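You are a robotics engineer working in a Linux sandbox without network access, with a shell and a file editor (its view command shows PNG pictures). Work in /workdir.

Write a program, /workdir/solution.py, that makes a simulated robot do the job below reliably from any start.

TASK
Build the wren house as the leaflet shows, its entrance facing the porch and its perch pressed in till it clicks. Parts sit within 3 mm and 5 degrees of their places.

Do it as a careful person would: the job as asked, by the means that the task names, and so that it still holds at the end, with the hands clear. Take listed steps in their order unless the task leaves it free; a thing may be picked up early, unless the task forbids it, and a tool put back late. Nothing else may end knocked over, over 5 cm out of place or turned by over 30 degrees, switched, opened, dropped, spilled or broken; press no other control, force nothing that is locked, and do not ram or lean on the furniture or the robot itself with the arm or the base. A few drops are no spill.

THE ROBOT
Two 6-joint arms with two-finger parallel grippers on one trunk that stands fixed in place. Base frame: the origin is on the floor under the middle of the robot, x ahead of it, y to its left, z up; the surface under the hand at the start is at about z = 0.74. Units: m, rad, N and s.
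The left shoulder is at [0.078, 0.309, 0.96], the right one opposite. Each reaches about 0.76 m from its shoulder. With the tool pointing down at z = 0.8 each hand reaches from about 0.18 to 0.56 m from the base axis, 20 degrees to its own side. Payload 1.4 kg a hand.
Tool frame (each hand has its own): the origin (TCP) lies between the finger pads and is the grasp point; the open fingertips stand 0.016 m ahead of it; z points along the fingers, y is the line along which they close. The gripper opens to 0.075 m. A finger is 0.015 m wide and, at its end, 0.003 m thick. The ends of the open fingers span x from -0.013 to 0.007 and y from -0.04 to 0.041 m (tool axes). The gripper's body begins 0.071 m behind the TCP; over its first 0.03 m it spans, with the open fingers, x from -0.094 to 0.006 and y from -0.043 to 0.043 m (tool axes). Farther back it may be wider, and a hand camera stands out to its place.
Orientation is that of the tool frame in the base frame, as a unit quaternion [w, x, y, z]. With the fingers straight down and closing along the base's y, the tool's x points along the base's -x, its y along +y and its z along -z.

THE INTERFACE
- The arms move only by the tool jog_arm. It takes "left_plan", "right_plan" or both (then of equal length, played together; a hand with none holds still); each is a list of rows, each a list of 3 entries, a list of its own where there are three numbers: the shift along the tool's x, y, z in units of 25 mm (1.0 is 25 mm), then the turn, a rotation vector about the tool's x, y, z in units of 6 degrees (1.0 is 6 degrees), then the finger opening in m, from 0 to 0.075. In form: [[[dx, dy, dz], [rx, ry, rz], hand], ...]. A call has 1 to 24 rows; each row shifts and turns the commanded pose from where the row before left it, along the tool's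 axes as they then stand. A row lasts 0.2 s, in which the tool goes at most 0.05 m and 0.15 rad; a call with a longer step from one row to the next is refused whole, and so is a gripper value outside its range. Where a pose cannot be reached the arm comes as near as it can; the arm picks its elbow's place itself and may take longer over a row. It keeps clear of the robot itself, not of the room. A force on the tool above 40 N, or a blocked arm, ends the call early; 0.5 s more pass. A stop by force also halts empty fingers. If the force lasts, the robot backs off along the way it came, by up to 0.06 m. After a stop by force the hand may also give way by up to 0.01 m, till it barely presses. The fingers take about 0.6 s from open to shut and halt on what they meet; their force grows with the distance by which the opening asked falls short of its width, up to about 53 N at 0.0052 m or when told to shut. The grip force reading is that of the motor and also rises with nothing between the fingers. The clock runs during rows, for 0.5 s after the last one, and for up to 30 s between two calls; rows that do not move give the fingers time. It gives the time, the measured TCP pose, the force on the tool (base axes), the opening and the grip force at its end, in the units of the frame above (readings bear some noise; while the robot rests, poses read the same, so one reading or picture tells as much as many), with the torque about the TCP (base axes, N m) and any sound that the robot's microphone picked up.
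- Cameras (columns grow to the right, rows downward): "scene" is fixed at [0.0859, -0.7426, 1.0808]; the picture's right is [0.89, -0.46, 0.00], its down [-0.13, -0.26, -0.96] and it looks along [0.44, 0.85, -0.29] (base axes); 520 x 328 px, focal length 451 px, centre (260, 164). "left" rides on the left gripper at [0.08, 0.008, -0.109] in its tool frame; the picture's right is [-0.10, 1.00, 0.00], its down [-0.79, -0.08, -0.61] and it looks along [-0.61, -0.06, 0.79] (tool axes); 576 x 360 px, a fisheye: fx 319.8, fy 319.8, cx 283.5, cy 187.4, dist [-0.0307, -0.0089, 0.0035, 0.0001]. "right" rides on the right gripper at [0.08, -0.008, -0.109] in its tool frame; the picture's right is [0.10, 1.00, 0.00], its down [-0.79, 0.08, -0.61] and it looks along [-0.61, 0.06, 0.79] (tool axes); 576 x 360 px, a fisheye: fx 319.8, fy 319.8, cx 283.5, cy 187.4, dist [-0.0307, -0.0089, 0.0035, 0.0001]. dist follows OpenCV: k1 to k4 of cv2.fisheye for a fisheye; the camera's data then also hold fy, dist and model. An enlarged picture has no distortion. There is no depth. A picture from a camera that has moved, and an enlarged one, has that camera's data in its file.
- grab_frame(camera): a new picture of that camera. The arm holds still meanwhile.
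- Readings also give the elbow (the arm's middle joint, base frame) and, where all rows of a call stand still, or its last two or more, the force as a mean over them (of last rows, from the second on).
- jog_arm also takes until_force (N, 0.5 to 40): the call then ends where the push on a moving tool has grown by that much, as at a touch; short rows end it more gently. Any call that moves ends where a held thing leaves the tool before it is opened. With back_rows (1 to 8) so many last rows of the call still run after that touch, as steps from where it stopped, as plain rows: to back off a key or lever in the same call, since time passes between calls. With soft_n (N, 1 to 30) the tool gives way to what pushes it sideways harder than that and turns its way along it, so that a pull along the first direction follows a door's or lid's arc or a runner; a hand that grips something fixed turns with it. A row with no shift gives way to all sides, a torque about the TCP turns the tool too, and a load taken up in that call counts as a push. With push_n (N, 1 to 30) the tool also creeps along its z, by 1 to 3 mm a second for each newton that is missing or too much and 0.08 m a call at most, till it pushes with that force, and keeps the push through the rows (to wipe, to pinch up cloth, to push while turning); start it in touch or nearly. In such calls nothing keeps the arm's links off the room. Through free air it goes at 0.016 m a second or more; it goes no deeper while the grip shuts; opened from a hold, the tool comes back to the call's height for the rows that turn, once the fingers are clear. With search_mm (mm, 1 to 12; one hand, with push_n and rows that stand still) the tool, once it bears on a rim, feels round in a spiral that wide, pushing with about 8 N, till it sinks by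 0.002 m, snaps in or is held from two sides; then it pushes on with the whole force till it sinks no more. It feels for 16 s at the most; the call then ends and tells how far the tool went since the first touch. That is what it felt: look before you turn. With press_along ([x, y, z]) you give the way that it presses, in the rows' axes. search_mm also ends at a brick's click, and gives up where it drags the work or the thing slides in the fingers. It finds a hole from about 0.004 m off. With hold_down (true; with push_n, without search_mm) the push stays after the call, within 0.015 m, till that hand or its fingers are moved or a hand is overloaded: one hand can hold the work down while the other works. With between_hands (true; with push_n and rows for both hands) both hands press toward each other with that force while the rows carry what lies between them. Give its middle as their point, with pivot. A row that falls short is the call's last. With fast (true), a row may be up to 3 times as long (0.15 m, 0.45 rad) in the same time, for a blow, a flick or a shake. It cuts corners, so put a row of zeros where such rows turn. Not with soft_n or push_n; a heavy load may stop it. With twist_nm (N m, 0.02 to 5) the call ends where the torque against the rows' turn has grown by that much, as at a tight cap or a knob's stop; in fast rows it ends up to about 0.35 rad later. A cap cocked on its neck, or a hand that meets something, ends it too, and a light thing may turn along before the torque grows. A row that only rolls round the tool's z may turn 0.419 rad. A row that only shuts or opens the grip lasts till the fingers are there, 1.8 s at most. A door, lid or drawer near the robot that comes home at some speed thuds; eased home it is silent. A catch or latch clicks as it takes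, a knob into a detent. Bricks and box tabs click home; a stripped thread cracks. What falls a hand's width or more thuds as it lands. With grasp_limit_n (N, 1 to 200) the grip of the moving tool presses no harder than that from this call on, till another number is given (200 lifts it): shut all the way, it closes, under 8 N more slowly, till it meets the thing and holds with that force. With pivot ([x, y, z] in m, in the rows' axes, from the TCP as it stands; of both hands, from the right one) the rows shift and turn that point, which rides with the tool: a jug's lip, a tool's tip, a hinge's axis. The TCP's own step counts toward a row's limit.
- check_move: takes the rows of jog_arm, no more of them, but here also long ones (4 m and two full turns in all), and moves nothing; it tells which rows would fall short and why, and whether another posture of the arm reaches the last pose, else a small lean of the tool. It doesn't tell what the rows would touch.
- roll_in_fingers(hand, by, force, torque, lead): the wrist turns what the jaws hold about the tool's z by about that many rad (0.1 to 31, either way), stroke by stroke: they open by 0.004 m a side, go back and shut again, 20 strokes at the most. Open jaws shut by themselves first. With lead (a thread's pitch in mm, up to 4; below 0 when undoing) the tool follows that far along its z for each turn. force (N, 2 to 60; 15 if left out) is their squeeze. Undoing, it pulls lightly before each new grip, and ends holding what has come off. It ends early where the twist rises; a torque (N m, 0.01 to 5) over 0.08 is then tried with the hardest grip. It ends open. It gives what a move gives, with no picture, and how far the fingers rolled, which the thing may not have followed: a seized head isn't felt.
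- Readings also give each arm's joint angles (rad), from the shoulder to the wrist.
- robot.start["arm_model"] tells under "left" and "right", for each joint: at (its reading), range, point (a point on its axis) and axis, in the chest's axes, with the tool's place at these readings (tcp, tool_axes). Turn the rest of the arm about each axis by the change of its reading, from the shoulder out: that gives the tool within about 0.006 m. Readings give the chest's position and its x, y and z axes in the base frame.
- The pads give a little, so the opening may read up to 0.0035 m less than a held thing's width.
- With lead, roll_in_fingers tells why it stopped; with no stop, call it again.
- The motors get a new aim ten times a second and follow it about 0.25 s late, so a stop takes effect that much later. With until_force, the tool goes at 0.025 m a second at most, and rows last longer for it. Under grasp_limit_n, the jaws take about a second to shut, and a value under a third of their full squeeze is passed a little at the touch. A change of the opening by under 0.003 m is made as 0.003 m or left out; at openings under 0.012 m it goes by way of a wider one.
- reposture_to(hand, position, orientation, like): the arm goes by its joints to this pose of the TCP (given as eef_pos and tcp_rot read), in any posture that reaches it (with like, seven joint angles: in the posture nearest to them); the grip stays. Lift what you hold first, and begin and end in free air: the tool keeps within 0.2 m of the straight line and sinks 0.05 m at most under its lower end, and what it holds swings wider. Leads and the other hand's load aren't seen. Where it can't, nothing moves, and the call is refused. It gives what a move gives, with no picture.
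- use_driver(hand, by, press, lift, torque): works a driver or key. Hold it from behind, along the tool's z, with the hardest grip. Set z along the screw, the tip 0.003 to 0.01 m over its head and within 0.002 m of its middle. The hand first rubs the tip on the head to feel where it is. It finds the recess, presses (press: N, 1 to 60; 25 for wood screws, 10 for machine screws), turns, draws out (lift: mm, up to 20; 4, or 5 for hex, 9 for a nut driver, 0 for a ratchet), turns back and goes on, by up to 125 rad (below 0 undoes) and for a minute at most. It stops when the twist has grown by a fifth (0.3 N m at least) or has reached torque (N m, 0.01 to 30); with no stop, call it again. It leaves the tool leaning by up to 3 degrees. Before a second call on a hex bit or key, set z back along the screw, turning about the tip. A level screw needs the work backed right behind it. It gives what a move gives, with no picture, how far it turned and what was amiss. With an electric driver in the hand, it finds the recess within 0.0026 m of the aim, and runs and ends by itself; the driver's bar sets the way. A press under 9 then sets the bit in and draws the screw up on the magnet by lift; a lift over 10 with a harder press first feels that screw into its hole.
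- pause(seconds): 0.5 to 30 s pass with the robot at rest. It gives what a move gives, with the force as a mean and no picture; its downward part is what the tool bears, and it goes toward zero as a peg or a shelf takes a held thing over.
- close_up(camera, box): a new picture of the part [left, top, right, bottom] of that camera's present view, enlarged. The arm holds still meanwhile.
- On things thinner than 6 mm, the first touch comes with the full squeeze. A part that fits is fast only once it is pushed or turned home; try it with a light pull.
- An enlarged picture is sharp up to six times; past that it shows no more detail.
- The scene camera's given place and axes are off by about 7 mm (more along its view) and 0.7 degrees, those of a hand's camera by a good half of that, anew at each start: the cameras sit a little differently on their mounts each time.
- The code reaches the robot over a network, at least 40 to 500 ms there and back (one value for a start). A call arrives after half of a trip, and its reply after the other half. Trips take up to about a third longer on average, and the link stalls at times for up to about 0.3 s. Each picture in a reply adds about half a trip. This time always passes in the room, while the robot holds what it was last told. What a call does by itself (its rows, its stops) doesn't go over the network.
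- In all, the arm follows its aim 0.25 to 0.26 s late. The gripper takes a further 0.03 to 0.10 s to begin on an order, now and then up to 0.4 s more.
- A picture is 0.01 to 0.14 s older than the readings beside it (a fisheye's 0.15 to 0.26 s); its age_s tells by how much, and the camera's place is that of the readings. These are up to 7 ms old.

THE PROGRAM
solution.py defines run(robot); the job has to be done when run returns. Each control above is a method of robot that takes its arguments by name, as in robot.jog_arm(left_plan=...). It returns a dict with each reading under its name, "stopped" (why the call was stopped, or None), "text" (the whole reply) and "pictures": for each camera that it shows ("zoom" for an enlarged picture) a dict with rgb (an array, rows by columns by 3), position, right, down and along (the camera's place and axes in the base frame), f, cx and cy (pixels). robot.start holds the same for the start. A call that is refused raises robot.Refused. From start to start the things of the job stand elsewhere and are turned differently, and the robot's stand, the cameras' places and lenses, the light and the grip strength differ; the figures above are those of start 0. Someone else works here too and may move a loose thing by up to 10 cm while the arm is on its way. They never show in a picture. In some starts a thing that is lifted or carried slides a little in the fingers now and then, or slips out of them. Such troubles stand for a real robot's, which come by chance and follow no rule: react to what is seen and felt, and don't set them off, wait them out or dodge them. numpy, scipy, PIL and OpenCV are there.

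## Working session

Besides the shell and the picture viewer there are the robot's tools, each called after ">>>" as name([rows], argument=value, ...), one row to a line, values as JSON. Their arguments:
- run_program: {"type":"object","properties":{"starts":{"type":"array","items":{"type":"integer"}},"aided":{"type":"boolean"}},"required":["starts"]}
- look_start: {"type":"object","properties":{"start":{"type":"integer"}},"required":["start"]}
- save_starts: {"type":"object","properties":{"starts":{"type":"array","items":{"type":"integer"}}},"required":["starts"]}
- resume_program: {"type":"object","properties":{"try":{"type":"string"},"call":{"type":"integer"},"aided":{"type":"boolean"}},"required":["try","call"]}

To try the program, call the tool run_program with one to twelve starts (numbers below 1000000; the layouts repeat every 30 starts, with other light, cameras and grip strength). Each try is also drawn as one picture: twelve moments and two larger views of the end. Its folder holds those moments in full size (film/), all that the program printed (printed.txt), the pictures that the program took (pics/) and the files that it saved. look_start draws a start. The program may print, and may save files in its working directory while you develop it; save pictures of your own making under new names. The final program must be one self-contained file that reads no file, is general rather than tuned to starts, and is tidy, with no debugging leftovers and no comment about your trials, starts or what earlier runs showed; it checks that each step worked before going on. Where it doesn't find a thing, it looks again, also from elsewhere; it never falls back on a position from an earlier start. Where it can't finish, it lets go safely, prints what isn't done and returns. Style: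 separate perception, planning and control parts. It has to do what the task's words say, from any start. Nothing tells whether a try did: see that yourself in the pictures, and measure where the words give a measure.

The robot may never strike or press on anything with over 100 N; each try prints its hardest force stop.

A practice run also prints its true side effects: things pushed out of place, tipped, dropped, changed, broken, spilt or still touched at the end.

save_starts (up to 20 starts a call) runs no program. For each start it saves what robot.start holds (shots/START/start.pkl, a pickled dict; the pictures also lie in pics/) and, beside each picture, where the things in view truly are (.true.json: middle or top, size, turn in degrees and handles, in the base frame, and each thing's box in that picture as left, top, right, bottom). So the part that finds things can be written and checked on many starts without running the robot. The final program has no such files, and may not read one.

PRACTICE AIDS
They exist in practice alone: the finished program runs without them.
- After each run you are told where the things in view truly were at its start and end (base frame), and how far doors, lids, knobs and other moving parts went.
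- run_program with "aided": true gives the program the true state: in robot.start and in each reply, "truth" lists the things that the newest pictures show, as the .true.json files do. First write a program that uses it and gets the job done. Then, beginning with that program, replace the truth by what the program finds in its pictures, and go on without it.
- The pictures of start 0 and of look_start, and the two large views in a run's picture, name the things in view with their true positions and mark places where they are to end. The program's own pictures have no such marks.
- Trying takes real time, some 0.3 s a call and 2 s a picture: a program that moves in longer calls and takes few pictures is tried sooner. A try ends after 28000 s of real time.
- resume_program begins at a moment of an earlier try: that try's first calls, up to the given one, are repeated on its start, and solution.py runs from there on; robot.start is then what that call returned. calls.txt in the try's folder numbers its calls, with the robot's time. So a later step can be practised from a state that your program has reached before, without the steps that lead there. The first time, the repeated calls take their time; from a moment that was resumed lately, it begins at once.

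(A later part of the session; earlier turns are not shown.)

```bash
cd /workdir; grep -n "fallen" src/*.py; cat src/d_scene.py
```

```text
src/d_scene.py:15:    A missing thing is no longer at that pose, or has not been found yet; a fallen one may lie in any way.
src/d_scene.py:20:        self.missing, self.fallen = local is None, False
src/d_scene.py:162:        """A thing has fallen out of a hand; till it is found it is taken to lie straight below."""
src/d_scene.py:166:        thing.missing = thing.fallen = True
src/d_scene.py:357:        if thing.fallen and anchor not in (WALL, PERCH):
src/d_scene.py:413:        ways = [(RESTS[thing.shape], 2), (leanings(thing.shape), 12)] if thing.fallen else [(RESTS[thing.shape][:1], 2)]
src/d_scene.py:475:    """The poses in which a thing looks much, but not quite, as at T. Only one that has fallen can be upside down."""
src/d_scene.py:480:        middle, turns = shift(z=4), [turn(axis, 180) for axis in ("zxy" if thing.fallen else "z")]
src/e_reach.py:140:    widths held, the openings before, and costs. Those that cost RESCUE or more are meant for a part that has fallen."""
src/e_reach.py:214:    """By the sides or the ends of the cleat; when it has fallen, by the rim."""
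src/f_plan.py:376:        """The loose part of that shape to take next (one that has fallen first), its place, and a grip; None for the
src/f_plan.py:384:        ranks = sorted(range(len(loose)), key=lambda k: (not loose[k].fallen, table[k, order[k]]))
src/h_job.py:148:            spot, thing.fallen = hunt.next_spot(), thing.fallen or (count > 2 and thing in scene.parts)
src/h_job.py:183:            if thing.fallen:
src/h_job.py:222:                    part.fallen = True
src/h_job.py:284:        part.fallen = True
src/h_job.py:422:        part.fallen = True
from c_vision import *
from e_reach import *

# ======================================================================================================================
# Perception: where the things and the hands truly are
# ======================================================================================================================


SLIPS = [shift(z=11 + slid) @ turn("y", turned) @ shift(z=-11) for slid in (0, 8) for turned in (-10, 10, -24, 24)]


class Thing:
    """A thing of the job. local is its pose in the frame of what it is on: None, another thing, or a hand's name.

    A missing thing is no longer at that pose, or has not been found yet; a fallen one may lie in any way.
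    """

    def __init__(self, shape, on=None, local=None):
        self.shape, self.on, self.local, self.rows = shape, on, local, None
        self.missing, self.fallen = local is None, False

    @property
    def held(self):
        return self.on in HANDS


class Scene:
    """One Kalman filter for the errors of both arms' readings and for the poses of the things.

    An arm's error has five parts: joint offsets, sag under the arm's weight, a small wander that is forgotten as
    the arm moves on, a shift of its base, and a twist of its tool.
    """

    OFFSET, SAG, WANDER, BASE, TOOL = slice(0, 6), slice(6, 12), slice(12, 18), slice(18, 21), slice(21, 27)
    USUAL_SAG = np.radians([0, 0.1, 0.15, 1.0, 1.0, 0])
    ARM_DOUBT = np.r_[np.radians([1.5, 1.5, 1.5, 2.5, 2.5, 2.5]), np.radians([0, 0.15, 0.2, 0.6, 0.6, 0]),
                      np.radians([0.06, 0.06, 0.08, 0.15, 0.15, 0.15]), np.array([2, 2, 4]) * MM,
                      np.array([1.5, 1.5, 1.5]) * MM, np.radians([0.4, 0.4, 0.4])]
    SIGHT_DOUBT = doubt(0.15, 0.08)
    SURPRISE = 40.0

    def __init__(self, arms, mounts, lenses):
        self.arms, self.mounts, self.lenses = arms, dict(mounts), lenses
        self.house, self.rack, self.tray, self.leaflet = (Thing(shape) for shape in (FLOOR, RACK, TRAY, LEAFLET))
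        self.parts = [Thing(shape, self.rack, slot) for shape, slot in RACK_SLOTS]
        self.parts += [Thing(shape) for shape in (PANEL, PANEL, BEAM, PERCH)]
        self.things = [self.house, self.rack, self.tray, self.leaflet] + self.parts
        self.things += [Thing(BLOCK, self.tray, BLOCK_SPOT), Thing(BORDER, self.tray, SAME)]
        size = len(self.ARM_DOUBT)
        self.arm_rows = {hand: np.arange(size) + k * size for k, hand in enumerate(HANDS)}
        for k, thing in enumerate(self.things):
            thing.rows = np.arange(6) + 2 * size + 6 * k
        self.covariance = np.diag(np.r_[self.ARM_DOUBT, self.ARM_DOUBT, np.ones(6 * len(self.things))] ** 2)
        self.errors = {hand: np.zeros(size) for hand in HANDS}
        for errors in self.errors.values():
            errors[self.SAG] = self.USUAL_SAG
        self.q, self.gap = {}, {}

    # ---- the arms

    def bias(self, hand, q):
        e = self.errors[hand]
        return e[self.OFFSET] + e[self.WANDER] + e[self.SAG] * self.arms[hand].sag(q)

    def tool(self, hand, q=None):
        """The true pose of a tool when its joints read q."""
        q, e = self.q[hand] if q is None else q, self.errors[hand]
        return pose(None, e[self.BASE]) @ self.arms[hand].forward(q + self.bias(hand, q)) @ twist(e[self.TOOL])

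    def posture(self, hand, tools):
        e = self.errors[hand]
        return self.arms[hand].inverse(pose(None, -e[self.BASE]) @ tools @ inv(twist(e[self.TOOL])))

    def angles(self, hand, tools):
        """The readings at which a tool truly has these poses."""
        true = self.posture(hand, tools)[0]
        return true - self.bias(hand, true - self.bias(hand, true))

    def margin(self, hand, tools):
        """About how many degrees these poses of a tool leave to the ends of its arm's joints."""
        arm, (true, bend) = self.arms[hand], self.posture(hand, tools)
        read = true - self.bias(hand, Kinematics.WORKING)
        return np.degrees(np.min([arm.margin(read), arm.margin(true) + 0.03, bend], axis=0))

    def arm_moved(self, hand, q):
        if hand in self.q:
            kept = np.exp(-np.linalg.norm(q - self.q[hand]) / 0.4)
            rows = self.arm_rows[hand][self.WANDER]
            self.errors[hand][self.WANDER] *= kept
            self.covariance[rows] *= kept
            self.covariance[:, rows] *= kept
            self.covariance[rows, rows] += (1 - kept ** 2) * self.ARM_DOUBT[self.WANDER] ** 2
        self.q[hand] = q

    def _tool_slopes(self, hand):
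        """How the twist of a tool changes with each of its arm's errors."""
        q, arm = self.q[hand], self.arms[hand]
        true = q + self.bias(hand, q)
        T = arm.forward(true)
        joints = np.array([twist_of(D) for D in inv(T) @ arm.forward(true + 1e-6 * np.eye(6))]).T / 1e-6
        return np.c_[joints, joints * arm.sag(q), joints, np.r_[T[:3, :3].T, np.zeros((3, 3))], np.eye(6)]

    def place_views(self, views):
        for view in views:
            view.tool = self.tool(view.hand, view.q)
            view.camera = view.tool @ self.mounts[view.hand]

    def find_fingers(self, view):
        """Measures how a camera sits on its hand from a picture of the open fingers; tells whether that worked."""
        group, given = [(view.fingers, SAME)], inv(self.mounts[view.hand])
        view.camera, view.tool = SAME, None
        fit = Fit([view], group, align_by_colour(view, group, given, 5.5), doubt(8, 0.4), reach=24, prior=given)
        if fit.share > 0.75:
            self.mounts[view.hand] = inv(fit.pose)
        return fit.share > 0.75

    # ---- the things

    def where(self, thing):
        if thing.on is None or thing.local is None:
            return thing.local
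        frame = self.tool(thing.on) if thing.held else self.where(thing.on)
        return None if frame is None else frame @ thing.local

    @property
    def site(self):
        """The pose of the house's floor."""
        return self.where(self.house)

    def load(self, hand):
        return next((thing for thing in self.things if thing.on == hand), None)

    def root(self, thing):
        return thing.on if isinstance(thing.on, Thing) else thing

    def group(self, thing):
        return [(thing.shape, SAME)] + [(other.shape, other.local) for other in self.things if other.on is thing]

    def bodies(self, *but):
        """(shape, pose) of all things whose place is known, but for these and what is on them."""
        found = [(thing.shape, self.where(thing)) for thing in self.things
                 if not any(other is thing or other is thing.on for other in but if other is not None)]
        return [(shape, T) for shape, T in found if T is not None]

    def put(self, thing, on, T, covariance):
        """Gives a thing a new pose T in the base frame and forgets how it was tied to other estimates."""
        thing.on, thing.local, thing.missing = on, SAME, False
        thing.local = inv(self.where(thing)) @ T
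        self.covariance[thing.rows] = 0
        self.covariance[:, thing.rows] = 0
        self.covariance[np.ix_(thing.rows, thing.rows)] = covariance

    def attach(self, part, place):
        part.on, part.local = self.house, place

    def lose(self, thing):
        if thing.local is not None:
            self.put(thing, None, self.where(thing), doubt(50, 30))
        thing.missing = True

    def drop(self, thing):
        """A thing has fallen out of a hand; till it is found it is taken to lie straight below."""
        T = self.where(thing)
        fall = apply(T, thing.shape.skin)[:, 2].min() - self.support(T[:3, 3]) * MM
        self.put(thing, None, pose(None, (0, 0, -max(fall, 0))) @ T, doubt(50, 30))
        thing.missing = thing.fallen = True

    def grasped(self, thing, grip):
        """The pose that a thing takes in a tool's frame as the fingers shut on it from about a grip's entry."""
        off = twist_of(inv(self.tool(grip.hand)) @ self.where(thing) @ grip.entry) * [1, 0, 1, 0, 1, 0]
        return twist(off) @ inv(grip.tool)

    def hold(self, thing, hand, local):
        self.put(thing, hand, self.tool(hand) @ local, np.zeros((6, 6)))
        self.loosen_load(hand, 1.2, 0.7)

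    def loosen_house(self, mm):
        """Allows for the house's having been pushed by about so many mm."""
        self.covariance[np.ix_(self.house.rows, self.house.rows)] += doubt((mm, mm, 0), (0, 0, mm / 2))

    def loosen_load(self, hand, mm, across=0.1):
        """Allows for a load's having slid and turned between the pads by about so many mm, and a little across them."""
        load = self.load(hand)
        C = carry_over(load.local)
        self.covariance[np.ix_(load.rows, load.rows)] += C @ doubt((mm, across, mm), (across, 1.7 * mm, across)) @ C.T

    def _sight_slopes(self, hand, thing):
        """How a thing's twist, as a hand's camera sees it, changes with each number in the filter."""
        H = np.zeros((6, len(self.covariance)))
        H[:, thing.rows] = np.eye(6)
        T = self.where(thing)
        for arm, sign in ((hand, -1), (thing.on, 1)):
            if arm in HANDS:
                H[:, self.arm_rows[arm]] += sign * carry_over(inv(self.tool(arm)) @ T) @ self._tool_slopes(arm)
        return H

    def sight_doubt(self, hand, thing):
        H = self._sight_slopes(hand, thing)
        return H @ self.covariance @ H.T + self.SIGHT_DOUBT

    def _weigh(self, hand, thing, fit):
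        """The twist from a thing's expected pose to its likeliest one after a fit, and how surprising that is."""
        stiffness = np.linalg.inv(self.sight_doubt(hand, thing))
        seen = twist_of(inv(self.where(thing)) @ fit.pose)
        x = np.linalg.solve(stiffness + fit.information, fit.information @ seen + fit.pull)
        return x, x @ stiffness @ x + (x - seen) @ fit.information @ (x - seen) - 2 * fit.pull @ (x - seen)

    def _update(self, hand, thing, fit):
        H, stiffness = self._sight_slopes(hand, thing), np.linalg.inv(self.sight_doubt(hand, thing))
        gain = self.covariance @ H.T @ stiffness
        change = gain @ self._weigh(hand, thing, fit)[0]
        self.covariance -= gain @ (np.linalg.inv(stiffness) - np.linalg.inv(stiffness + fit.information)) @ gain.T
        self.covariance = (self.covariance + self.covariance.T) / 2
        for arm in HANDS:
            self.errors[arm] += change[self.arm_rows[arm]]
        for other in self.things:
            if other.local is not None and self.root(other) is other:
                other.local = other.local @ twist(change[other.rows])

    def _accept(self, hand, thing, fit):
        """Takes a fit into the filter: as the thing where it was, else as lying elsewhere, else as at any angle."""
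        if not thing.missing and self._weigh(hand, thing, fit)[1] < self.SURPRISE:
            return self._update(hand, thing, fit)
        T = None if thing.held else self.resting_pose(thing, fit.pose)
        if T is not None:
            self.put(thing, None, T, level_doubt(T, (30, 30, 0.3), (0.15, 0.15, 15)))
        if T is None or self._weigh(hand, thing, fit)[1] > self.SURPRISE:
            self.put(thing, thing.on, fit.pose, doubt(10, 6))
        self._update(hand, thing, fit)

    def support(self, point):
        """The height in mm of what lies under a point: the house's floor, the tray, the rack or the bench."""
        for thing in (self.house, self.tray, self.rack):
            if thing.local is not None and not thing.held:
                local = apply(inv(thing.local), np.r_[point[:2], thing.local[2, 3]])
                tops = [corners[:, 2].max() for corners in thing.shape.corners
                        if ((local > corners.min(0)) & (local < corners.max(0)))[:2].all()]
                if tops:
                    return BENCH + (RESTS[thing.shape][0][2, 3] + max(tops)) / MM
        return TRAY_TOP if self.tray.local is None else BENCH

    @property
    def front(self):
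        """The x at which the bench begins: a little before the boards that stand on it."""
        boards = [board for board in (self.rack, self.tray) if board.local is not None]
        return min((apply(board.local, board.shape.vertices)[:, 0].min() for board in boards), default=0.18) - 0.05

    def loose(self, shape):
        return [part for part in self.parts if part.shape is shape and part.on is not self.house]

    def free_places(self, shape):
        taken = [part.local[:3, 3] for part in self.parts if part.on is self.house and part.shape is shape]
        return [place for place in PLACES[shape] if not any(np.allclose(place[:3, 3], spot) for spot in taken)]

    def sockets(self, thing):
        """The poses in which a part could sit in the rack, in its block or in the house."""
        if thing not in self.parts:
            return []
        filled = [part.local for part in self.parts if part.on is self.rack]
        sockets = [(self.house, place) for place in self.free_places(thing.shape)]
        sockets += [(self.rack, slot) for shape, slot in RACK_SLOTS
                    if shape is thing.shape and not any(slot is T for T in filled)]
        sockets += [(self.tray, BLOCK_SPOT @ IN_BLOCK)] * (thing.shape is PERCH)
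        return [self.where(base) @ T for base, T in sockets if not base.missing]

    def resting_pose(self, thing, T):
        """The pose near T in which a thing would sit in a socket or lie squarely on what is under it; or None."""
        for socket in self.sockets(thing):
            if max(apart(socket, T)) < 5:
                return socket
        for rest in RESTS[thing.shape]:
            up = T[:3, :3] @ rest[2, :3]
            if thing.shape is PERCH:
                up = np.cross(T[:3, 0], np.cross((0, 0, 1), T[:3, 0]))
            if up[2] > np.cos(np.radians(10)):
                height = self.support(apply(T, thing.shape.middle)) if thing in self.parts else BENCH
                return pose(rot(np.cross(up, [0, 0, 1])) @ T[:3, :3], np.r_[T[:2, 3], rest[2, 3] + height * MM])
        return None

    def _fit(self, views, thing, guess, covariance):
        lever = thing.shape.radius * np.sqrt(np.trace(covariance[3:, 3:]))
        distance = np.linalg.norm(apply(guess, thing.shape.middle) - views[0].camera[:3, 3])
        reach = np.clip(2 * np.sqrt(np.trace(covariance[:3, :3]) + lever ** 2) * views[0].f[0] / distance, 7, 24)
        return Fit(views, self.group(thing), guess, covariance, self.blinds(views[0].hand, thing), reach)

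    def blinds(self, hand, thing):
        """The bodies that may hide a thing from a hand's camera, but for that hand itself."""
        other = OTHER[hand]
        _, joints, axes = self.arms[other].links(self.q[other] + self.bias(other, self.q[other]))
        tool, fingers = self.tool(other), hand_shape(round(self.gap[other], 3))
        return self.bodies(thing) + [(fingers, tool), (WRIST, tool), (FOREARM, pose(axes[1], joints[2]))]

    def promise(self, hand, tool, part):
        """The information on a part's pose against the house that a hand's camera would give from a tool pose."""
        lens = self.lenses[hand]
        lens.tool, lens.camera, lens.fingers = tool, tool @ self.mounts[hand], hand_shape(round(self.gap[hand], 3))
        outlines = (Outline(lens, self.group(thing), self.where(thing), self.blinds(hand, thing))
                    for thing in (part, self.house))
        of_part, of_house = (np.linalg.inv(outline.promise() + np.linalg.inv(doubt(20, 20))) for outline in outlines)
        C = carry_over(inv(self.site) @ self.where(part))
        return np.linalg.inv(of_part + C @ of_house @ C.T + self.SIGHT_DOUBT)

    def _begin(self, views):
        self.arm_moved(views[0].hand, views[0].q)
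        self.place_views(views)

    def _best_twin(self, views, thing, fit, lead):
        """A fit, or that of one of its twin poses if it has more detail by that lead."""
        twins = [self._fit(views, thing, T, level_doubt(T, 4, (2, 2, 3))) for T in twin_poses(thing, fit.pose)]
        return max([fit] + twins, key=lambda other: other.detail + lead * (other is fit))

    def sight(self, views, thing, lead=None):
        """Measures a thing near where it is expected, in views from one camera pose. Gives the fit, or None.

        With a lead its twin poses are tried too. A held board that is seen edge-on would fit in many poses, so such a
        view may only refine the expected one.
        """
        thing = self.root(thing)
        if thing.missing:
            return None
        self._begin(views)
        hand, expected = views[0].hand, self.where(thing)
        slack = doubt(1.5, 1) if thing.held else level_doubt(expected, (2, 2, 0.3), (0.2, 0.2, 1.5))
        covariance = self.sight_doubt(hand, thing) + slack
        eye = unit(apply(inv(expected), views[0].camera[:3, 3]) - thing.shape.middle)
        edge_on = thing.held and thing.shape in BOARDS and abs(eye[1]) < 0.15
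        fit = self._fit(views, thing, expected, covariance)
        if fit.share < 0.75 and not edge_on:
            guesses = [align_by_colour(views[0], self.group(thing), expected, 12, self.blinds(hand, thing))]
            guesses += [self.tool(thing.on) @ slip @ thing.local for slip in SLIPS if thing.held and fit.share < 0.6]
            other = best_fit(self._fit(views, thing, guess, covariance + doubt(3, 3)) for guess in guesses)
            fit = best_fit([fit, other]) if other.share > fit.share + 0.1 else fit
        if lead is not None:
            fit = self._best_twin(views, thing, fit, lead)
        vague = np.trace(covariance[:3, :3]) > (6 * MM) ** 2 and not thing.held
        oddness = 1 if vague else np.clip(self._weigh(hand, thing, fit)[1] / 15 - 1, 0, 1)
        if fit.share < 0.45 + oddness * (0.15 if fit.count > 150 else 0.3) or fit.count < 25 + 20 * oddness:
            return None
        if edge_on and (oddness > 0 or apart(expected, fit.pose)[0] > 6):
            return None
        self._accept(hand, thing, fit)
        return fit

    def lookalikes(self, thing):
        """The bodies that could be taken for a thing by their colour; the leaflet shows all of the colours."""
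        colours = ("wood", "orange") if thing.shape is PERCH else (self.anchor(thing)[0].main_colour,)
        return [(shape, T) for shape, T in self.bodies(thing) if shape.main_colour in colours or shape is LEAFLET]

    def anchor(self, thing):
        """The (shape, pose) in a thing's group by which it is searched for."""
        return self.group(thing)[-1 if thing is self.rack else 0]

    def _lying(self, view, thing, rests, tilt):
        """The best good fit of a thing anywhere in a view, lying in one of these ways or tilted by about so many
        degrees from it; or None."""
        group, known, (anchor, S) = self.group(thing), self.lookalikes(thing), self.anchor(thing)
        if thing.fallen and anchor not in (WALL, PERCH):
            known = [body for body in known if body[0] is not LEAFLET]
        step, rated, masked = anchor.radius / 10, [], view.covered(known)
        for rest in rests:
            rest = shift(z=BENCH if thing in (self.house, self.rack) else TRAY_TOP - 3) @ rest
            middle = apply(rest @ S, anchor.middle)
            spots = coloured_spots(view, anchor.main_colour, middle[2], step, masked)
            spots = spots[spots[:, 0] > self.front]
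            if anchor is PERCH:
                haunts = [near.local[:2, 3] for near in (thing, self.tray) if near.local is not None]
                spots = spots[cdist(spots, haunts).min(1) < 0.25]
            if len(spots) > 12:
                symmetric = thing.shape in (FLOOR, PANEL, BEAM) and abs(rest[2, 2]) > 0.99
                headings = np.arange(0, 180 if symmetric else 360, 12)
                rated += rate_poses([view], group, pose(None, -middle * [1, 1, 0]) @ rest, spots, headings, step,
                                    [body for body in known if body[0] is not BORDER])
        mm, degrees = (1.5 * step / MM, 1.5 * step / MM, 4 + tilt), (tilt, tilt, 8)
        fits = [self._fit([view], thing, T, level_doubt(T, mm, degrees))
                for T in likeliest(rated, step, min((6 if anchor is PERCH else 3) * len(rests), 14))]
        fit = best_fit(fit for fit in fits if view.filling(anchor, fit.pose @ S, masked) > 0.35)
        if fit is None or fit.share < 0.4:
            return None
        fit = self._best_twin([view], thing, fit, 0)
        contour = (~Outline(view, group, fit.pose, whole=True).crease).sum()
        if fit.share < 0.65 or fit.count < 0.45 * contour:
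            return None
        return self._ring_side(view, thing, fit) if thing.shape is ENTRANCE else fit

    def _ring_side(self, view, gable, fit):
        """Of a fit of the entrance gable and its half turn, the one with the brass ring on the right face; None if the
        view does not show that."""
        eye = unit(apply(inv(fit.pose), view.camera[:3, 3]) - RING)
        spoke = np.array([17.5, 6 * np.sign(eye[1]), 0]) * MM
        ring = apply(fit.pose, RING + spin(1, np.arange(24) * np.pi / 12) @ spoke)
        ring = ring[view.shows(ring, self.blinds(view.hand, gable))]
        if abs(eye[1]) < 0.3 or len(ring) < 8:
            return None
        bare = sample(view.likeness("red"), view.project(apply(inv(view.camera), ring))[None]).mean() > 0.4
        return fit if bare == (eye[1] > 0) else self._fit([view], gable, fit.pose @ HALF_TURN[1], doubt(2, 1.5))

    def _seated(self, view, thing, socket):
        """The fit of a part in one of its sockets, if that is a good one; else None.

        The perch is hard to tell from its block, but the block shows a dark hole without it.
        """
        fit = self._fit([view], thing, socket, doubt(2, 1.5))
        if thing.shape is not PERCH or socket[2, 0] > -0.9:
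            return fit if fit.share > 0.75 and fit.count > 40 else None
        top = apply(socket, np.mgrid[0:1, -12:13:3, -12:13:3].reshape(3, -1).T * MM)
        light = sample(view.rgb, view.project(apply(inv(view.camera), top))[None])[0].max(1)
        plugged = view.shows(top, self.bodies(thing)).all() and light.min() > 0.4 * np.median(light)
        return fit if plugged and fit.share > 0.5 else None

    def search(self, views, thing, sockets=()):
        """Looks for a thing in each of the views: in these sockets, then all over. Gives the best fit, or None."""
        self.place_views(views)
        ways = [(RESTS[thing.shape], 2), (leanings(thing.shape), 12)] if thing.fallen else [(RESTS[thing.shape][:1], 2)]
        fit = (best_fit(self._seated(view, thing, socket) for view in views for socket in sockets)
               or best_fit(self._lying(view, thing, *way) for view in views for way in ways))
        if fit is not None:
            self._begin([fit.outlines[0].view])
            self._accept(fit.outlines[0].view.hand, thing, fit)
        return fit

    def search_wide(self, views, thing, middle, spread, headings, step):
        """Looks for the tray or the leaflet round a spot, in views from several poses that each show a part of it."""
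        self.place_views(views)
        spots, others = middle + np.mgrid[-spread:spread:step, -spread:spread:step].reshape(2, -1).T, self.bodies(thing)
        rated = rate_poses(views, [(thing.shape, SAME)], shift(z=BENCH) @ RESTS[thing.shape][0], spots,
                           range(*headings, 6), step, others)
        fits = [Fit(views, self.group(thing), G, level_doubt(G, (15, 15, 1), (0.3, 0.3, 5)), others, reach=24)
                for T in likeliest(rated, step, 3) for G in [T] + twin_poses(thing, T)]
        fit = max(fits, key=lambda f: f.count, default=None)
        if fit is None or fit.share < 0.3 or fit.count < 30:
            return None
        self.put(thing, None, fit.pose, level_doubt(fit.pose, (3, 3, 0.5), (0.2, 0.2, 1)))
        return fit

    def take_stock(self, views):
        """Finds all the things in views from several poses: first those that show how the arms err."""
        present, roof = dict(self.q), [part for part in self.parts if part.shape in (PANEL, BEAM)]
        left, right = ([view for view in views if view.hand == hand] for hand in HANDS)

        def measure(thing, first):
            fit = self.search(first, thing) if thing.missing else None
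            for view in first + [view for view in views if view not in first]:
                if fit is None or view is not fit.outlines[0].view:
                    self.sight([view], thing)

        measure(self.house, right + left)
        measure(self.rack, left)
        for part in roof:
            measure(part, right)
        spots = [part.local[:2, 3] for part in roof if not part.missing]
        if spots and self.tray.missing:
            self.search_wide(right, self.tray, np.mean(spots, axis=0), 0.12, (0, 180), 0.012)
        if self.leaflet.missing:
            self.search_wide(views, self.leaflet, np.array([0.66, 0.05]), 0.26, (-120, -59), 0.02)
        if not self.tray.missing:
            measure(self.tray, right)
            perch = self.parts[-1]
            if perch.missing:
                self.search(right, perch, self.sockets(perch)[-1:])
        for hand, q in present.items():
            self.arm_moved(hand, q)


def best_fit(fits):
    return max((fit for fit in fits if fit is not None), key=lambda fit: fit.merit, default=None)


def level_doubt(T, mm, degrees):
    """doubt, with the figures given along the base's axes, for a thing at T."""
    turned = np.kron(np.eye(2), T[:3, :3].T)
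    return turned @ doubt(mm, degrees) @ turned.T


def twin_poses(thing, T):
    """The poses in which a thing looks much, but not quite, as at T. Only one that has fallen can be upside down."""
    shape = thing.shape
    if shape is WALL:
        middle, turns = shift(z=45), [turn("y", a) for a in (90, 180, 270)]
    elif shape is PANEL:
        middle, turns = shift(z=4), [turn(axis, 180) for axis in ("zxy" if thing.fallen else "z")]
    else:
        angles = {FLOOR: (90, 180, 270), PERCH: (180,), TRAY: (180,)}.get(shape, ()) * int(abs(T[2, 0]) < 0.9)
        middle, turns = pose(None, shape.middle), [turn("z", a) for a in angles]
    return [T @ middle @ R @ inv(middle) for R in turns]
```

```bash
cd /workdir; cat src/b_parts.py; cat dev/t_keel.py
```

```text
from a_geometry import *

# ======================================================================================================================
# Models of the kit and of the hand, drawn in mm
# ======================================================================================================================

COLOURS = ["orange", "red", "cream", "teal", "wood", "dowel", "grey"]
SHARP, SMOOTH, RIM = 0, 1, 2


def rect(x0, x1, y0, y1):
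    return [(x0, y0), (x1, y0), (x1, y1), (x0, y1)]


class Shape:
    """A thing as convex solids, which hide and collide, and as points along its edges, which are seen."""

    def __init__(self, name, colour):
        self.name, self.main_colour = name, colour
        self.solids, self.corners, self._rows = [], [], []

    def solid(self, points):
        points = np.asarray(points, float) * MM
        self.solids.append(np.unique(np.round(ConvexHull(points).equations, 6), axis=0))
        self.corners.append(points)

    def box(self, x0, x1, y0, y1, z0, z1):
        self.solid([(x, y, z) for x, y in rect(x0, x1, y0, y1) for z in (z0, z1)])
        return self

    def edge(self, a, b, n1, n2, colour=None, kind=SHARP, spacing=3.0):
        """The edge from a to b between the faces with the normals n1 and n2."""
        a, b = np.asarray(a, float), np.asarray(b, float)
        length = np.linalg.norm(b - a)
        count = max(1, round(length / spacing))
        for s in (np.arange(count) + 0.5) / count:
            self._rows.append(np.r_[(a + s * (b - a)) * MM, (b - a) / length, n1, n2, kind,
                                    COLOURS.index(colour or self.main_colour)])

    def prism(self, outline, lo, hi, axes, colour=None, skip=(), spacing=3.0):
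        """outline runs anticlockwise in axes[0:2] and is drawn out along axes[2]. Faces in skip get no edges."""
        order = ["xyz".index(c) for c in axes]

        def at(u, v, w):
            p = np.zeros(3)
            p[order] = u, v, w
            return p

        self.solid([at(u, v, w) for u, v in outline for w in (lo, hi)])
        sides = list(zip(outline, outline[1:] + outline[:1]))
        normals = [unit(at(b[1] - a[1], a[0] - b[0], 0)) for a, b in sides]
        for i, (a, b) in enumerate(sides):
            following = (i + 1) % len(sides)
            for name, w, sign in (("lo", lo, -1), ("hi", hi, 1)):
                if i not in skip and name not in skip:
                    self.edge(at(*a, w), at(*b, w), normals[i], at(0, 0, sign), colour, spacing=spacing)
            if i not in skip and following not in skip:
                self.edge(at(*b, lo), at(*b, hi), normals[i], normals[following], colour, spacing=0.4 * spacing)
        return self

    def rod(self, start, axis, profile, colour=None, spacing=1.5, sides=16):
        """A convex body of revolution; profile lists (distance along the axis, radius)."""
        axis = unit(axis)
        u = unit(np.cross(axis, [0, 1, 0] if abs(axis[1]) < 0.7 else [1, 0, 0]))
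        v = np.cross(axis, u)

        def radial(k):
            return np.cos(2 * np.pi * k / sides) * u + np.sin(2 * np.pi * k / sides) * v

        def at(i, k):
            return np.asarray(start, float) + profile[i][0] * axis + profile[i][1] * radial(k)

        def face(i, k):
            if i < 0 or i >= len(profile) - 1:
                return -axis if i < 0 else axis
            (s0, r0), (s1, r1) = profile[i], profile[i + 1]
            return unit((s1 - s0) * radial(k + 0.5) + (r0 - r1) * axis)

        self.solid([at(i, k) for i in range(len(profile)) for k in range(0, sides, 2)])
        for k in range(sides):
            for i in range(len(profile)):
                self.edge(at(i, k), at(i, k + 1), face(i - 1, k), face(i, k), colour, SMOOTH, spacing)
                if i + 1 < len(profile):
                    self.edge(at(i, k), at(i + 1, k), face(i, k - 1), face(i, k), colour, SMOOTH, spacing)
        return self

    def opening(self, loop, normal, spacing=2.0):
        """The rim of a slot in the face with this normal."""
        loop = np.asarray(loop, float)
        for a, b in zip(loop, np.roll(loop, -1, axis=0)):
            wall = unit(np.cross(normal, b - a))
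            self.edge(a, b, normal, wall * np.sign(wall @ (loop.mean(0) - a)), None, RIM, spacing)

    def hole(self, centre, normal, radius, sides=16):
        u = unit(np.cross(normal, [1, 0, 0]))
        a = 2 * np.pi * np.arange(sides)[:, None] / sides
        ring = np.cos(a) * u + np.sin(a) * np.cross(normal, u)
        self.opening(centre + radius / np.cos(np.pi / sides) * ring, normal, 3.0)

    def done(self):
        rows = np.array(self._rows).reshape(-1, 14)
        self.points, self.along, self.n1, self.n2 = (rows[:, i:i + 3] for i in (0, 3, 6, 9))
        self.kind, self.colour = rows[:, 12].astype(int), rows[:, 13].astype(int)
        self.vertices = np.vstack(self.corners)
        self.lo, self.hi = self.vertices.min(0), self.vertices.max(0)
        self.middle = (self.lo + self.hi) / 2
        self.radius = np.linalg.norm(self.vertices - self.middle, axis=1).max()
        self.skin = self.points[np.unique(np.round(self.points / (9 * MM)), axis=0, return_index=True)[1]]
        return self


SLOPE = 35.0
SLOPE_PEG = np.array([36.0, 95 + 19 * np.tan(np.radians(SLOPE))])
RIDGE = 95 + 43 * np.tan(np.radians(SLOPE))
TAB = 14.0
PERCH_HEIGHT = 36.0
RING = np.array([0, 0, 75]) * MM


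def floor_shape():
    """The origin is on top, amid the four slots; the porch lies toward -y."""
    shape = Shape("floor", "orange").prism(rect(-75, 75, -100, 70), -18, 0, "xyz")
    for side in (-50, 50):
        shape.opening([(x, side + y, 0) for x, y in rect(-28.5, 28.5, -5.5, 5.5)], (0, 0, 1))
        shape.opening([(side + x, y, 0) for x, y in rect(-5.5, 5.5, -20.5, 20.5)], (0, 0, 1))
    return shape.done()


def add_tab(shape, half):
    shape.prism([(1.5 - half, -TAB), (half - 1.5, -TAB), (half, 1.5 - TAB), (half, 0), (-half, 0), (-half, 1.5 - TAB)],
                -5, 5, "xzy", "wood", skip=(3,))


def gable_shape(entrance):
    """The origin is amid the lower edge; the entrance's ring faces -y."""
    shape = Shape("entrance gable" if entrance else "plain gable", "red")
    shape.prism([(-55, 0), (55, 0), (55, 95), (12, RIDGE), (-12, RIDGE), (-55, 95)], -5, 5, "xzy")
    add_tab(shape, 28)
    shape.rod((0, 0, RIDGE), (0, 0, 1), [(0, 3), (13, 3), (14, 2)], "wood")
    for side in (-1, 1):
        normal = (side * np.sin(np.radians(SLOPE)), 0, np.cos(np.radians(SLOPE)))
        shape.rod((side * SLOPE_PEG[0], 0, SLOPE_PEG[1]), normal, [(0, 3), (11, 3), (12, 2)], "wood")
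    if entrance:
        shape.hole(np.array([0, -5, PERCH_HEIGHT]), (0, -1, 0), 3.7)
        shape.solid([(21 * np.cos(a), y, 75 + 21 * np.sin(a)) for a in np.arange(8) * np.pi / 4 for y in (-7, -5)])
    return shape.done()


def wall_shape():
    shape = Shape("wall", "cream").prism(rect(-44, 44, 0, 91), -5, 5, "xzy")
    add_tab(shape, 20)
    return shape.done()


def panel_shape():
    """The origin is amid the underside; +x runs up the roof."""
    shape = Shape("roof panel", "teal").prism(rect(-39, 39, -76, 76), 0, 8, "xyz")
    shape.prism(rect(-39, 21, -7, 7), 8, 20, "xyz", skip=("lo",), spacing=2)
    for y in (-50, 50):
        shape.hole(np.array([11, y, 8]), (0, 0, 1), 3.8)
        shape.hole(np.array([11, y, 0]), (0, 0, -1), 3.8)
    return shape.done()


def beam_shape():
    shape = Shape("ridge beam", "orange").prism(rect(-23, 23, -80, 80), 10, 18, "xyz")
    shape.prism(rect(-9.5, 9.5, -79.5, 79.5), 0, 10, "xyz", skip=("hi",))
    for y in (-50, 50):
        shape.hole(np.array([0, y, 18]), (0, 0, 1), 3.85)
    return shape.done()


def perch_shape():
    """The origin is at the shoulder; the thin tip points along +x."""
    shape = Shape("perch", "dowel")
    shape.rod((0, 0, 0), (1, 0, 0), [(-36, 4.8), (-35.5, 5.6), (-34.3, 6), (0, 6)], spacing=1.0)
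    return shape.rod((0, 0, 0), (1, 0, 0), [(0, 3.6), (7.5, 3.6), (9, 2.4)], spacing=0.7).done()


def tray_shape():
    """The origin is on top, amid the mat, whose edges are the ones looked for."""
    shape = Shape("tray", "grey").box(-125, 125, -150, 150, -9, 0)
    corners = [(x, y, 0) for x, y in rect(-120, 120, -145, 145)]
    for a, b in zip(corners, corners[1:] + corners[:1]):
        shape.edge(a, b, (0, 0, 1), unit(np.add(a, b) - (0, 0, 9999)), spacing=6)
    return shape.done()


# A finger, from its tip to its root: z, the x of its back edge, and its thickness. Its front edge is at x = 6.
FINGER = np.array([(16, -5, 2.5), (12, -8.5, 3.1), (-8, -26.5, 6.6), (-14, -32, 7.9), (-25, -42, 12.3),
                   (-38, -61, 17.5), (-52, -82, 24.5), (-62, -95, 24.5)])


@lru_cache(maxsize=None)
def hand_shape(gap):
    """The hand, in the tool's frame, with the edges that its own camera sees."""
    shape = Shape("hand", "grey").box(-94, 8, -50, 50, -101, -60)
    for side in (-1, 1):
        def at(x, thickness, z):
            return x, side * (gap / MM / 2 + thickness), z

        shape.solid([at(x, t, z) for z, back, thick in FINGER for x in (back, 6) for t in (0, thick)])
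        shape.edge(at(6, 2.92, 13), at(5.97, 6.64, -8), (1, 0, 0), (0, side, 3), spacing=1)
        shape.edge(at(6.46, 7.88, -14), at(6.85, 17.49, -38), (1, 0, 0), (0, side, 3), spacing=1)
        shape.edge(at(6, 0.7, 15.7), at(6, 1.9, 15.7), (1, 0, 0), (0, 0, 1), spacing=0.15)
    return shape.done()


FLOOR, PLAIN, ENTRANCE, WALL = floor_shape(), gable_shape(False), gable_shape(True), wall_shape()
PANEL, BEAM, PERCH = panel_shape(), beam_shape(), perch_shape()
BOARDS = (PLAIN, ENTRANCE, WALL)
BLOCK = Shape("perch block", "wood").prism(rect(-20, 20, -20, 20), 0, 14, "xyz", spacing=2).done()
TRAY = tray_shape()
BORDER = Shape("tray's border", "wood").box(-127, 127, 143, 152, -9, 0).box(-127, 127, -152, -143, -9, 0)
BORDER.box(118, 127, -152, 152, -9, 0).box(-127, -118, -152, 152, -9, 0).done()
RACK = Shape("rack", "wood").prism(rect(-60, 60, -130, 130), -16, 0, "xyz", spacing=8)
RACK.box(-100, 100, -150, 150, -25, -16).done()
LEAFLET = Shape("leaflet", "grey").prism([(0, 0), (3, 0), (155, 264), (152, 265)], -210, 210, "yzx", spacing=10).done()
WRIST = Shape("wrist", "grey").box(-86, -2, -42, 42, -260, -101).box(-2, 108, -27, 27, -138, -92).done()
FOREARM = Shape("forearm", "grey").box(-280, 40, -42, 42, -42, 42).done()
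STAND = Shape("stand", "grey").box(-92, 158, -500, 500, 827, 900).box(-82, 3, -45, 45, 890, 1600).done()
WORKTOP = Shape("bench", "grey").box(100, 1200, -1000, 1000, 600, 740).done()

BENCH, TRAY_TOP = 740.0, 749.0

# The arms keep farther from the robot's stand unless the work is close to it
FURNITURE, BARE_FURNITURE = ([(STAND, shift(x=spare)), (WORKTOP, SAME)] for spare in (12, 0))

# Where the boards stand in the rack, the perch's block on the tray, and the perch in its block
RACK_SLOTS = [(WALL, shift(0, -105)), (WALL, shift(0, -35)), (ENTRANCE, shift(0, 40)), (PLAIN, shift(0, 110))]
BLOCK_SPOT, IN_BLOCK = shift(80, -105), shift(z=14) @ turn("y", 90)

# How things lie on a level surface at z = 0; the first is the usual one
RESTS = {FLOOR: [shift(z=18)], PANEL: [SAME, shift(z=20) @ turn("x", 180)], BEAM: [SAME, shift(z=18) @ turn("y", 180)],
         PERCH: [shift(z=6)], RACK: [shift(z=25)], TRAY: [shift(z=9)], LEAFLET: [SAME]}
RESTS.update({board: [shift(z=5) @ turn("x", 90), shift(z=5) @ turn("x", -90)] for board in BOARDS})


def set_on_level(shape, T):
    """The pose T raised or lowered till the shape touches the level z = 0."""
    return pose(None, (0, 0, -apply(T, shape.vertices)[:, 2].min())) @ T


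def leanings(shape):
    """Poses on a level surface at z = 0 with one side of a shape up after another, in steps of about 30 degrees."""
    return [set_on_level(shape, turn("x", tilt) @ turn("z", around)) for tilt in range(0, 181, 30)
            for around in np.arange(0, 359, 360 / max(1, 4 * round(2.8 * np.sin(np.radians(tilt)))))
            if around < 180 or len(LIKE_TURNS[shape]) == 1]


# Where the parts go, in the floor's frame
PLACES = {
    PLAIN: [shift(0, 50, 0)],
    WALL: [shift(x, 0, 0) @ turn("z", 90) for x in (-50, 50)],
    ENTRANCE: [shift(0, -50, 0)],
    PANEL: [turn("z", a) @ shift(-SLOPE_PEG[0], 0, SLOPE_PEG[1]) @ turn("y", -SLOPE) @ shift(-11) for a in (0, 180)],
    BEAM: [shift(0, 0, RIDGE)],
    PERCH: [shift(0, -55, PERCH_HEIGHT) @ turn("z", 90)],
}
LEAFLET_ORDER = [PLAIN, WALL, WALL, ENTRANCE, PANEL, PANEL, BEAM, PERCH]

# The turns after which a part looks and fits as before
HALF_TURN = np.array([SAME, turn("z", 180)])
LIKE_TURNS = {FLOOR: SAME[None], PLAIN: HALF_TURN, ENTRANCE: SAME[None], WALL: HALF_TURN, PANEL: SAME[None],
              BEAM: HALF_TURN, PERCH: np.array([turn("x", a) for a in range(0, 360, 15)])}

# The way in which a part goes into its place, in its own frame; how many mm of it are guided; the points that lead
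WAYS = {
    PLAIN: ((0, 0, -1), TAB, [(-28, 0, -TAB), (28, 0, -TAB)]),
    WALL: ((0, 0, -1), TAB, [(-20, 0, -TAB), (20, 0, -TAB)]),
    ENTRANCE: ((0, 0, -1), TAB, [(-28, 0, -TAB), (28, 0, -TAB)]),
    PANEL: ((0, 0, -1), 12.0, [(11, -50, 0), (11, 50, 0)]),
    BEAM: ((0, 0, -1), 14.0, [(0, -50, 0), (0, 50, 0)]),
    PERCH: ((1, 0, 0), 9.0, [(9, 0, 0)]),
}

# Boards that go in close beside others come down this much nearer to the porch
ASIDE = {WALL: shift(y=-9), ENTRANCE: shift(y=-9)}


def drawn_out(shape, mm):
    """The pose of a part that is drawn so many mm out of its place, in the frame of that place."""
    return shift(*-mm * np.array(WAYS[shape][0]))
from rp import *
import c_vision
np.set_printoptions(precision=2,suppress=True,linewidth=200)
def beam(w,l=79.5,h=10):
    shape = Shape("ridge beam", "orange").prism(rect(-23, 23, -80, 80), 10, 18, "xyz")
    shape.prism(rect(-w/2, w/2, -l, l), 10-h, 10, "xyz", skip=("hi",))
    for y in (-50, 50):
        shape.hole(np.array([0, y, 18]), (0, 0, 1), 3.85); shape.hole(np.array([0, y, 10-h]), (0, 0, -1), 3.85)
    return shape.done()
d=folder('052_start409'); ims=[]
for n in (126,133,135,140,142,151,153,155):
    sc,views,th,D=state('052_start409',n,10); sc._begin(views); v=views[0]
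    ref=state('052_start409',135,10); T0=ref[0].where(ref[2]); out=''
    for w in (19,21,22,23,24):
        b=beam(w); best=None
        for dz in (0,-4,4):
            f=Fit(views,[(b,SAME)],shift(z=dz)@T0,doubt(5,5),sc.blinds(v.hand,th),20); f=Fit(views,[(b,SAME)],f.pose,doubt(5,5),sc.blinds(v.hand,th),8)
            if best is None or f.merit>best.merit: best=f
        out+=' | %d: %.2f/%d m%.0f'%(w,best.share,best.count,best.merit)
        if w==22: keep=best
    print(n,out,apply(keep.pose,BEAM.middle)*1e3,keep.pose[:3,2])
    ims.append(draw(v,[keep],1))
snaps.mont(ims,'/tmp/m.png',4,1)
```

```bash
cd /workdir/dev; cat rp.py; cat hooks.py; ls ../runs | tail -30
```

```text
"""Replays saved views and scene states."""
from dbg import *
import json,os
from h_job import *
def folder(run): return glob.glob('/workdir/runs/'+run+'*')[0]
def picture(d,n):
    f=[f for f in sorted(glob.glob(d+'/pics/*.png'),key=lambda f:int(os.path.basename(f).split('_')[0])) if not os.path.basename(f).startswith('000')][n-1]
    p=json.load(open(f[:-4]+'.json')); p['rgb']=cv2.imread(f)[...,::-1].copy(); return p
def restore(d,st):
    start=pickle.load(open(d+'/start.pkl','rb'))
    sc=Scene({h:Kinematics(start,h) for h in HANDS},st['mounts'],{h:View(start['pictures'][h],(0,0),h,None,0.075) for h in HANDS}); sc.errors,sc.covariance,sc.q,sc.gap=st['errors'],st['cov'],st['q'],st['gap']
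    for t,(on,local,missing) in zip(sc.things,st['things']): t.on=sc.things[on] if isinstance(on,int) else on; t.local=local; t.missing=missing
    for t,f in zip(sc.things,st.get('fallen',())): t.fallen=f
    return sc
def load(f):
    d=os.path.dirname(os.path.dirname(f)); D=pickle.load(open(f,'rb')); sc=restore(d,D['state']); start=pickle.load(open(d+'/start.pkl','rb')); views=[]
    for v in D['views']:
        pic=picture(d,v['n']); cast=v.get('cast')
        if cast is None: cast=colour_cast([start['pictures'][v['hand']],pic])
        views.append(View(pic,cast,v['hand'],v['q'],v.get('gap',sc.gap[v['hand']])))
    return sc,views,sc.things[D['thing']],D
def state(run,n,k=None): return load(sorted(glob.glob(folder(run)+'/v/%03d_*%s.pkl'%(n,'' if k is None else '_%d'%k)))[0])
"""Development hooks: log calls, draw fits."""
import sys,time,pickle,traceback,cv2,numpy as np,os
def wrap(G):
    run0=G['run']; np.set_printoptions(precision=1,suppress=True,linewidth=220)
    def run(robot):
        out=sys.stdout; log=open('log.txt','w',buffering=1); sys.stdout=log; os.makedirs('v',exist_ok=True)
        S={'n':0,'b':None,'calls':0}; MM=1e-3
        def md(x): return np.r_[x[:3]*1e3,np.degrees(x[3:])]
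        def nm(a):
            if isinstance(a,G['Thing']): return a.shape.name
            if isinstance(a,G['Shape']): return a.name
            if isinstance(a,str): return a
            if isinstance(a,G['Grip']): return 'grip%s'%md(G['twist_of'](a.tool))
            return ''
        def trace(cls,name):
            f=getattr(cls,name,None)
            if f is None: return
            def g(self,*a,**k):
                S['b']=self; print('%6.1f #%d %s %s'%(self.control.reply['time'],S['calls'],name.upper(),' '.join(nm(x) for x in a)))
                if name in('fetch','deliver','lay_floor','find') and G.get('STOP_AT') and G['STOP_AT'](name,a): raise KeyboardInterrupt
                return f(self,*a,**k)
            setattr(cls,name,g)
        for n,f in list(vars(G['Builder']).items()):
            if callable(f) and n in('survey','find','take','release','lay_down','regrip','hand_over','nudge','set_aside','lay_floor','fetch','deliver','insert','press','push','check','watch','withdraw','finish'): trace(G['Builder'],n)
        depth=G['Fitting'].depth
        def _depth(self):
            d=depth(self); print('   => depth %.1f of %.0f offsets'%(d,self.guided),(self.offsets()*1e3).ravel()); return d
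        G['Fitting'].depth=_depth
        attach=G['Scene'].attach
        def _attach(self,part,place):
            print('   => placed',part.shape.name,min((md(G['twist_of'](G['inv'](self.where(self.house)@place@l)@self.where(part))) for l in G['LIKE_TURNS'][part.shape]),key=lambda x:abs(x).sum())); attach(self,part,place)
        G['Scene'].attach=_attach
        note=G['Control']._note
        def _note(self,r,steps):
            q0=dict(self.scene.q); note(self,r,steps); S['calls']+=1
            extra=[l for l in r['text'].split('\n') if not l.startswith(('left_','right_','time','chest','left joints','right joints'))]
            for h in G['HANDS']:
                if h in S.get('hands',()):
                    T=self.scene.tool(h); e=md(G['twist_of'](G['inv'](self.scene.tool(h,S['goal'][h]))@T))
                    print('       %s p%s lag%s F%s gap %.1f %s'%(h[0],T[:3,3]*1e3,e,np.array(r.get(h+'_mean force',r[h+'_force'])),self.scene.gap[h]*1e3,S.get('opt') or ''),(r['stopped'] or '')[:70],' / '.join(e for e in extra if not e.startswith('stopped')))
        G['Control']._note=_note
        jog=G['Control'].jog
        def _jog(self,commands,**k):
            S['hands']=list(commands); S['opt']='U' if k else ''
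            if len(commands)>1: S['goal']={h:self.scene.q[h] for h in commands}
            return jog(self,commands,**k)
        G['Control'].jog=_jog
        play=G['Control']._play
        def _play(self,hand,path,**k):
            S['goal']={hand:np.array(path[-1])}
            return play(self,hand,path,**k)
        G['Control']._play=_play
        weigh=G['Scene']._accept
        def _accept(self,hand,thing,fit):
            S['odd']=-1 if thing.missing else self._weigh(hand,thing,fit)[1]; return weigh(self,hand,thing,fit)
        G['Scene']._accept=_accept
        look=G['Control'].look
        def _look(self,hand,box=None):
            v=look(self,hand,box); v.cast=self.casts[hand]; v.gap=self.scene.gap[hand]; S['n']+=1; S['calls']+=1; v.n=S['n']; v.im=np.clip(v.rgb,0,255).astype(np.uint8).copy(); cv2.imwrite('v/%03d.jpg'%v.n,v.im[...,::-1]); return v
        G['Control'].look=_look
        def draw(f):
            for o in f.outlines:
                v=o.view; miss,w,_=o.match(f.pose,0); px=v.project(G['apply'](o.to_camera@f.pose,o.points))
                for p,m,ww,c in zip(px,miss,w,o.crease):
                    ok=abs(m)<1.3 and ww>0.03
                    if ok or not c: cv2.circle(v.im,tuple(np.round(np.clip(p,-9e3,9e3)*16).astype(int).tolist()),12,(0,255,0) if ok else (255,0,255),-1,cv2.LINE_AA,4)
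                cv2.imwrite('v/%03d.jpg'%v.n,v.im[...,::-1])
        fit0=G['Scene']._fit
        def _fit(self,*a,**k):
            f=fit0(self,*a,**k); S.setdefault('fits',[]).append(f); return f
        G['Scene']._fit=_fit
        def seen(name):
            f0=getattr(G['Scene'],name)
            def g(self,views,thing,*a,**k):
                root=self.root(thing); S['fits']=[]; h=views[0].hand; miss=root.missing
                if name=='sight' and miss: return None
                before=None if root.local is None else G['inv'](self.tool(h,views[0].q))@self.where(root)
                if os.path.exists('/workdir/dev/KEEP') and S['n']>10:
                    pickle.dump(dict(name=name,views=[{k:getattr(v,k) for k in('n','hand','q','cast','gap')} for v in views],state=dump(self),thing=self.things.index(thing)),open('v/%03d_%s_%d.pkl'%(views[0].n,name,self.things.index(thing)),'wb'))
                f=f0(self,views,thing,*a,**k); best=f or max(S['fits'],key=lambda f:f.merit,default=None)
                d='' if f is None or before is None else md(G['twist_of'](G['inv'](before)@G['inv'](self.tool(h,views[0].q))@self.where(root)))
                if best is not None and (f or name=='sight'): draw(best)
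                if best is not None and (best.count>25 or f): print('         v%03d%s %s %s %s %.2f/%d'%(f.outlines[0].view.n if f else views[0].n,(f.outlines[0].view if f else views[0]).hand[0],name,root.shape.name,'ok' if f else 'FAIL',best.share,best.count),d,'s%.0f'%S.get('odd',0) if f else '')
                return f
            setattr(G['Scene'],name,g)
        def dump(sc):
            return dict(errors=sc.errors,cov=sc.covariance,q=sc.q,gap=sc.gap,mounts=sc.mounts,things=[(t.on if not isinstance(t.on,G['Thing']) else sc.things.index(t.on),t.local,t.missing) for t in sc.things],fallen=[t.fallen for t in sc.things])
        for n in('sight','search','search_wide'): seen(n)
        ff=G['Scene'].find_fingers
        def find_fingers(self,v):
            m=self.mounts[v.hand]; r=ff(self,v); print('         v%03d fingers'%v.n,r,md(G['twist_of'](G['inv'](m)@self.mounts[v.hand]))); return r
        G['Scene'].find_fingers=find_fingers
        def say(*a,**k):
            print('!!',*a,**k); print(*a,file=out,**k)
        G['print']=say
        def attempt(self,action,*a):
            try: action(*a)
            except G['Setback'] as e: say(e); return False
            return True
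        G['Builder'].attempt=attempt
        if os.path.exists('/workdir/dev/DROP'):
            import json
            conf=json.load(open('/workdir/dev/DROP')); rng=np.random.default_rng(abs(hash(os.path.basename(os.getcwd())))%2**32); done=set(); follow=G['Control'].follow
            def _follow(self,hand,way):
                load=self.scene.load(hand)
                if load is not None and id(load) not in done and self.scene.load(G['OTHER'][hand]) is None:
                    done.add(id(load))
                    if rng.random()<conf.get(load.shape.name,0):
                        u=rng.uniform(0.15,1)*(len(way)-1); k=int(u); follow(self,hand,np.vstack([way[:k+1],way[k]+(u-k)*(way[k+1]-way[k])]))
                        print('   => DROP',load.shape.name,self.scene.where(load)[:3,3]*1e3); self.fingers(hand,self.scene.gap[hand]+0.012); self._play(hand,[self.scene.q[hand]]*6); self.fingers(hand,0.0)
                follow(self,hand,way)
            G['Control'].follow=_follow
        pickle.dump(robot.start,open('start.pkl','wb'))
        t0=time.process_time()
        try: run0(robot)
        except KeyboardInterrupt: pass
        except Exception: traceback.print_exc(file=log); print(traceback.format_exc()[-300:],file=out)
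        if S['b']:
            sc=S['b'].scene; pickle.dump(dump(sc),open('end.pkl','wb'))
            print('errors',{h:np.degrees(sc.errors[h][:12]) for h in sc.errors},'cpu',time.process_time()-t0)
        sys.stdout=out
    return run
050_start337
050_start339
050_start342
050_start345
050_start346
050_start347
050_start348
050_start350
051_start340
051_start342
051_start351
051_start353
051_start354
051_start356
051_start358
051_start359
051_start362
051_start363
051_start366
051_start368
052_start401
052_start403
052_start405
052_start407
052_start409
052_start411
052_start413
052_start415
052_start417
052_start419
```

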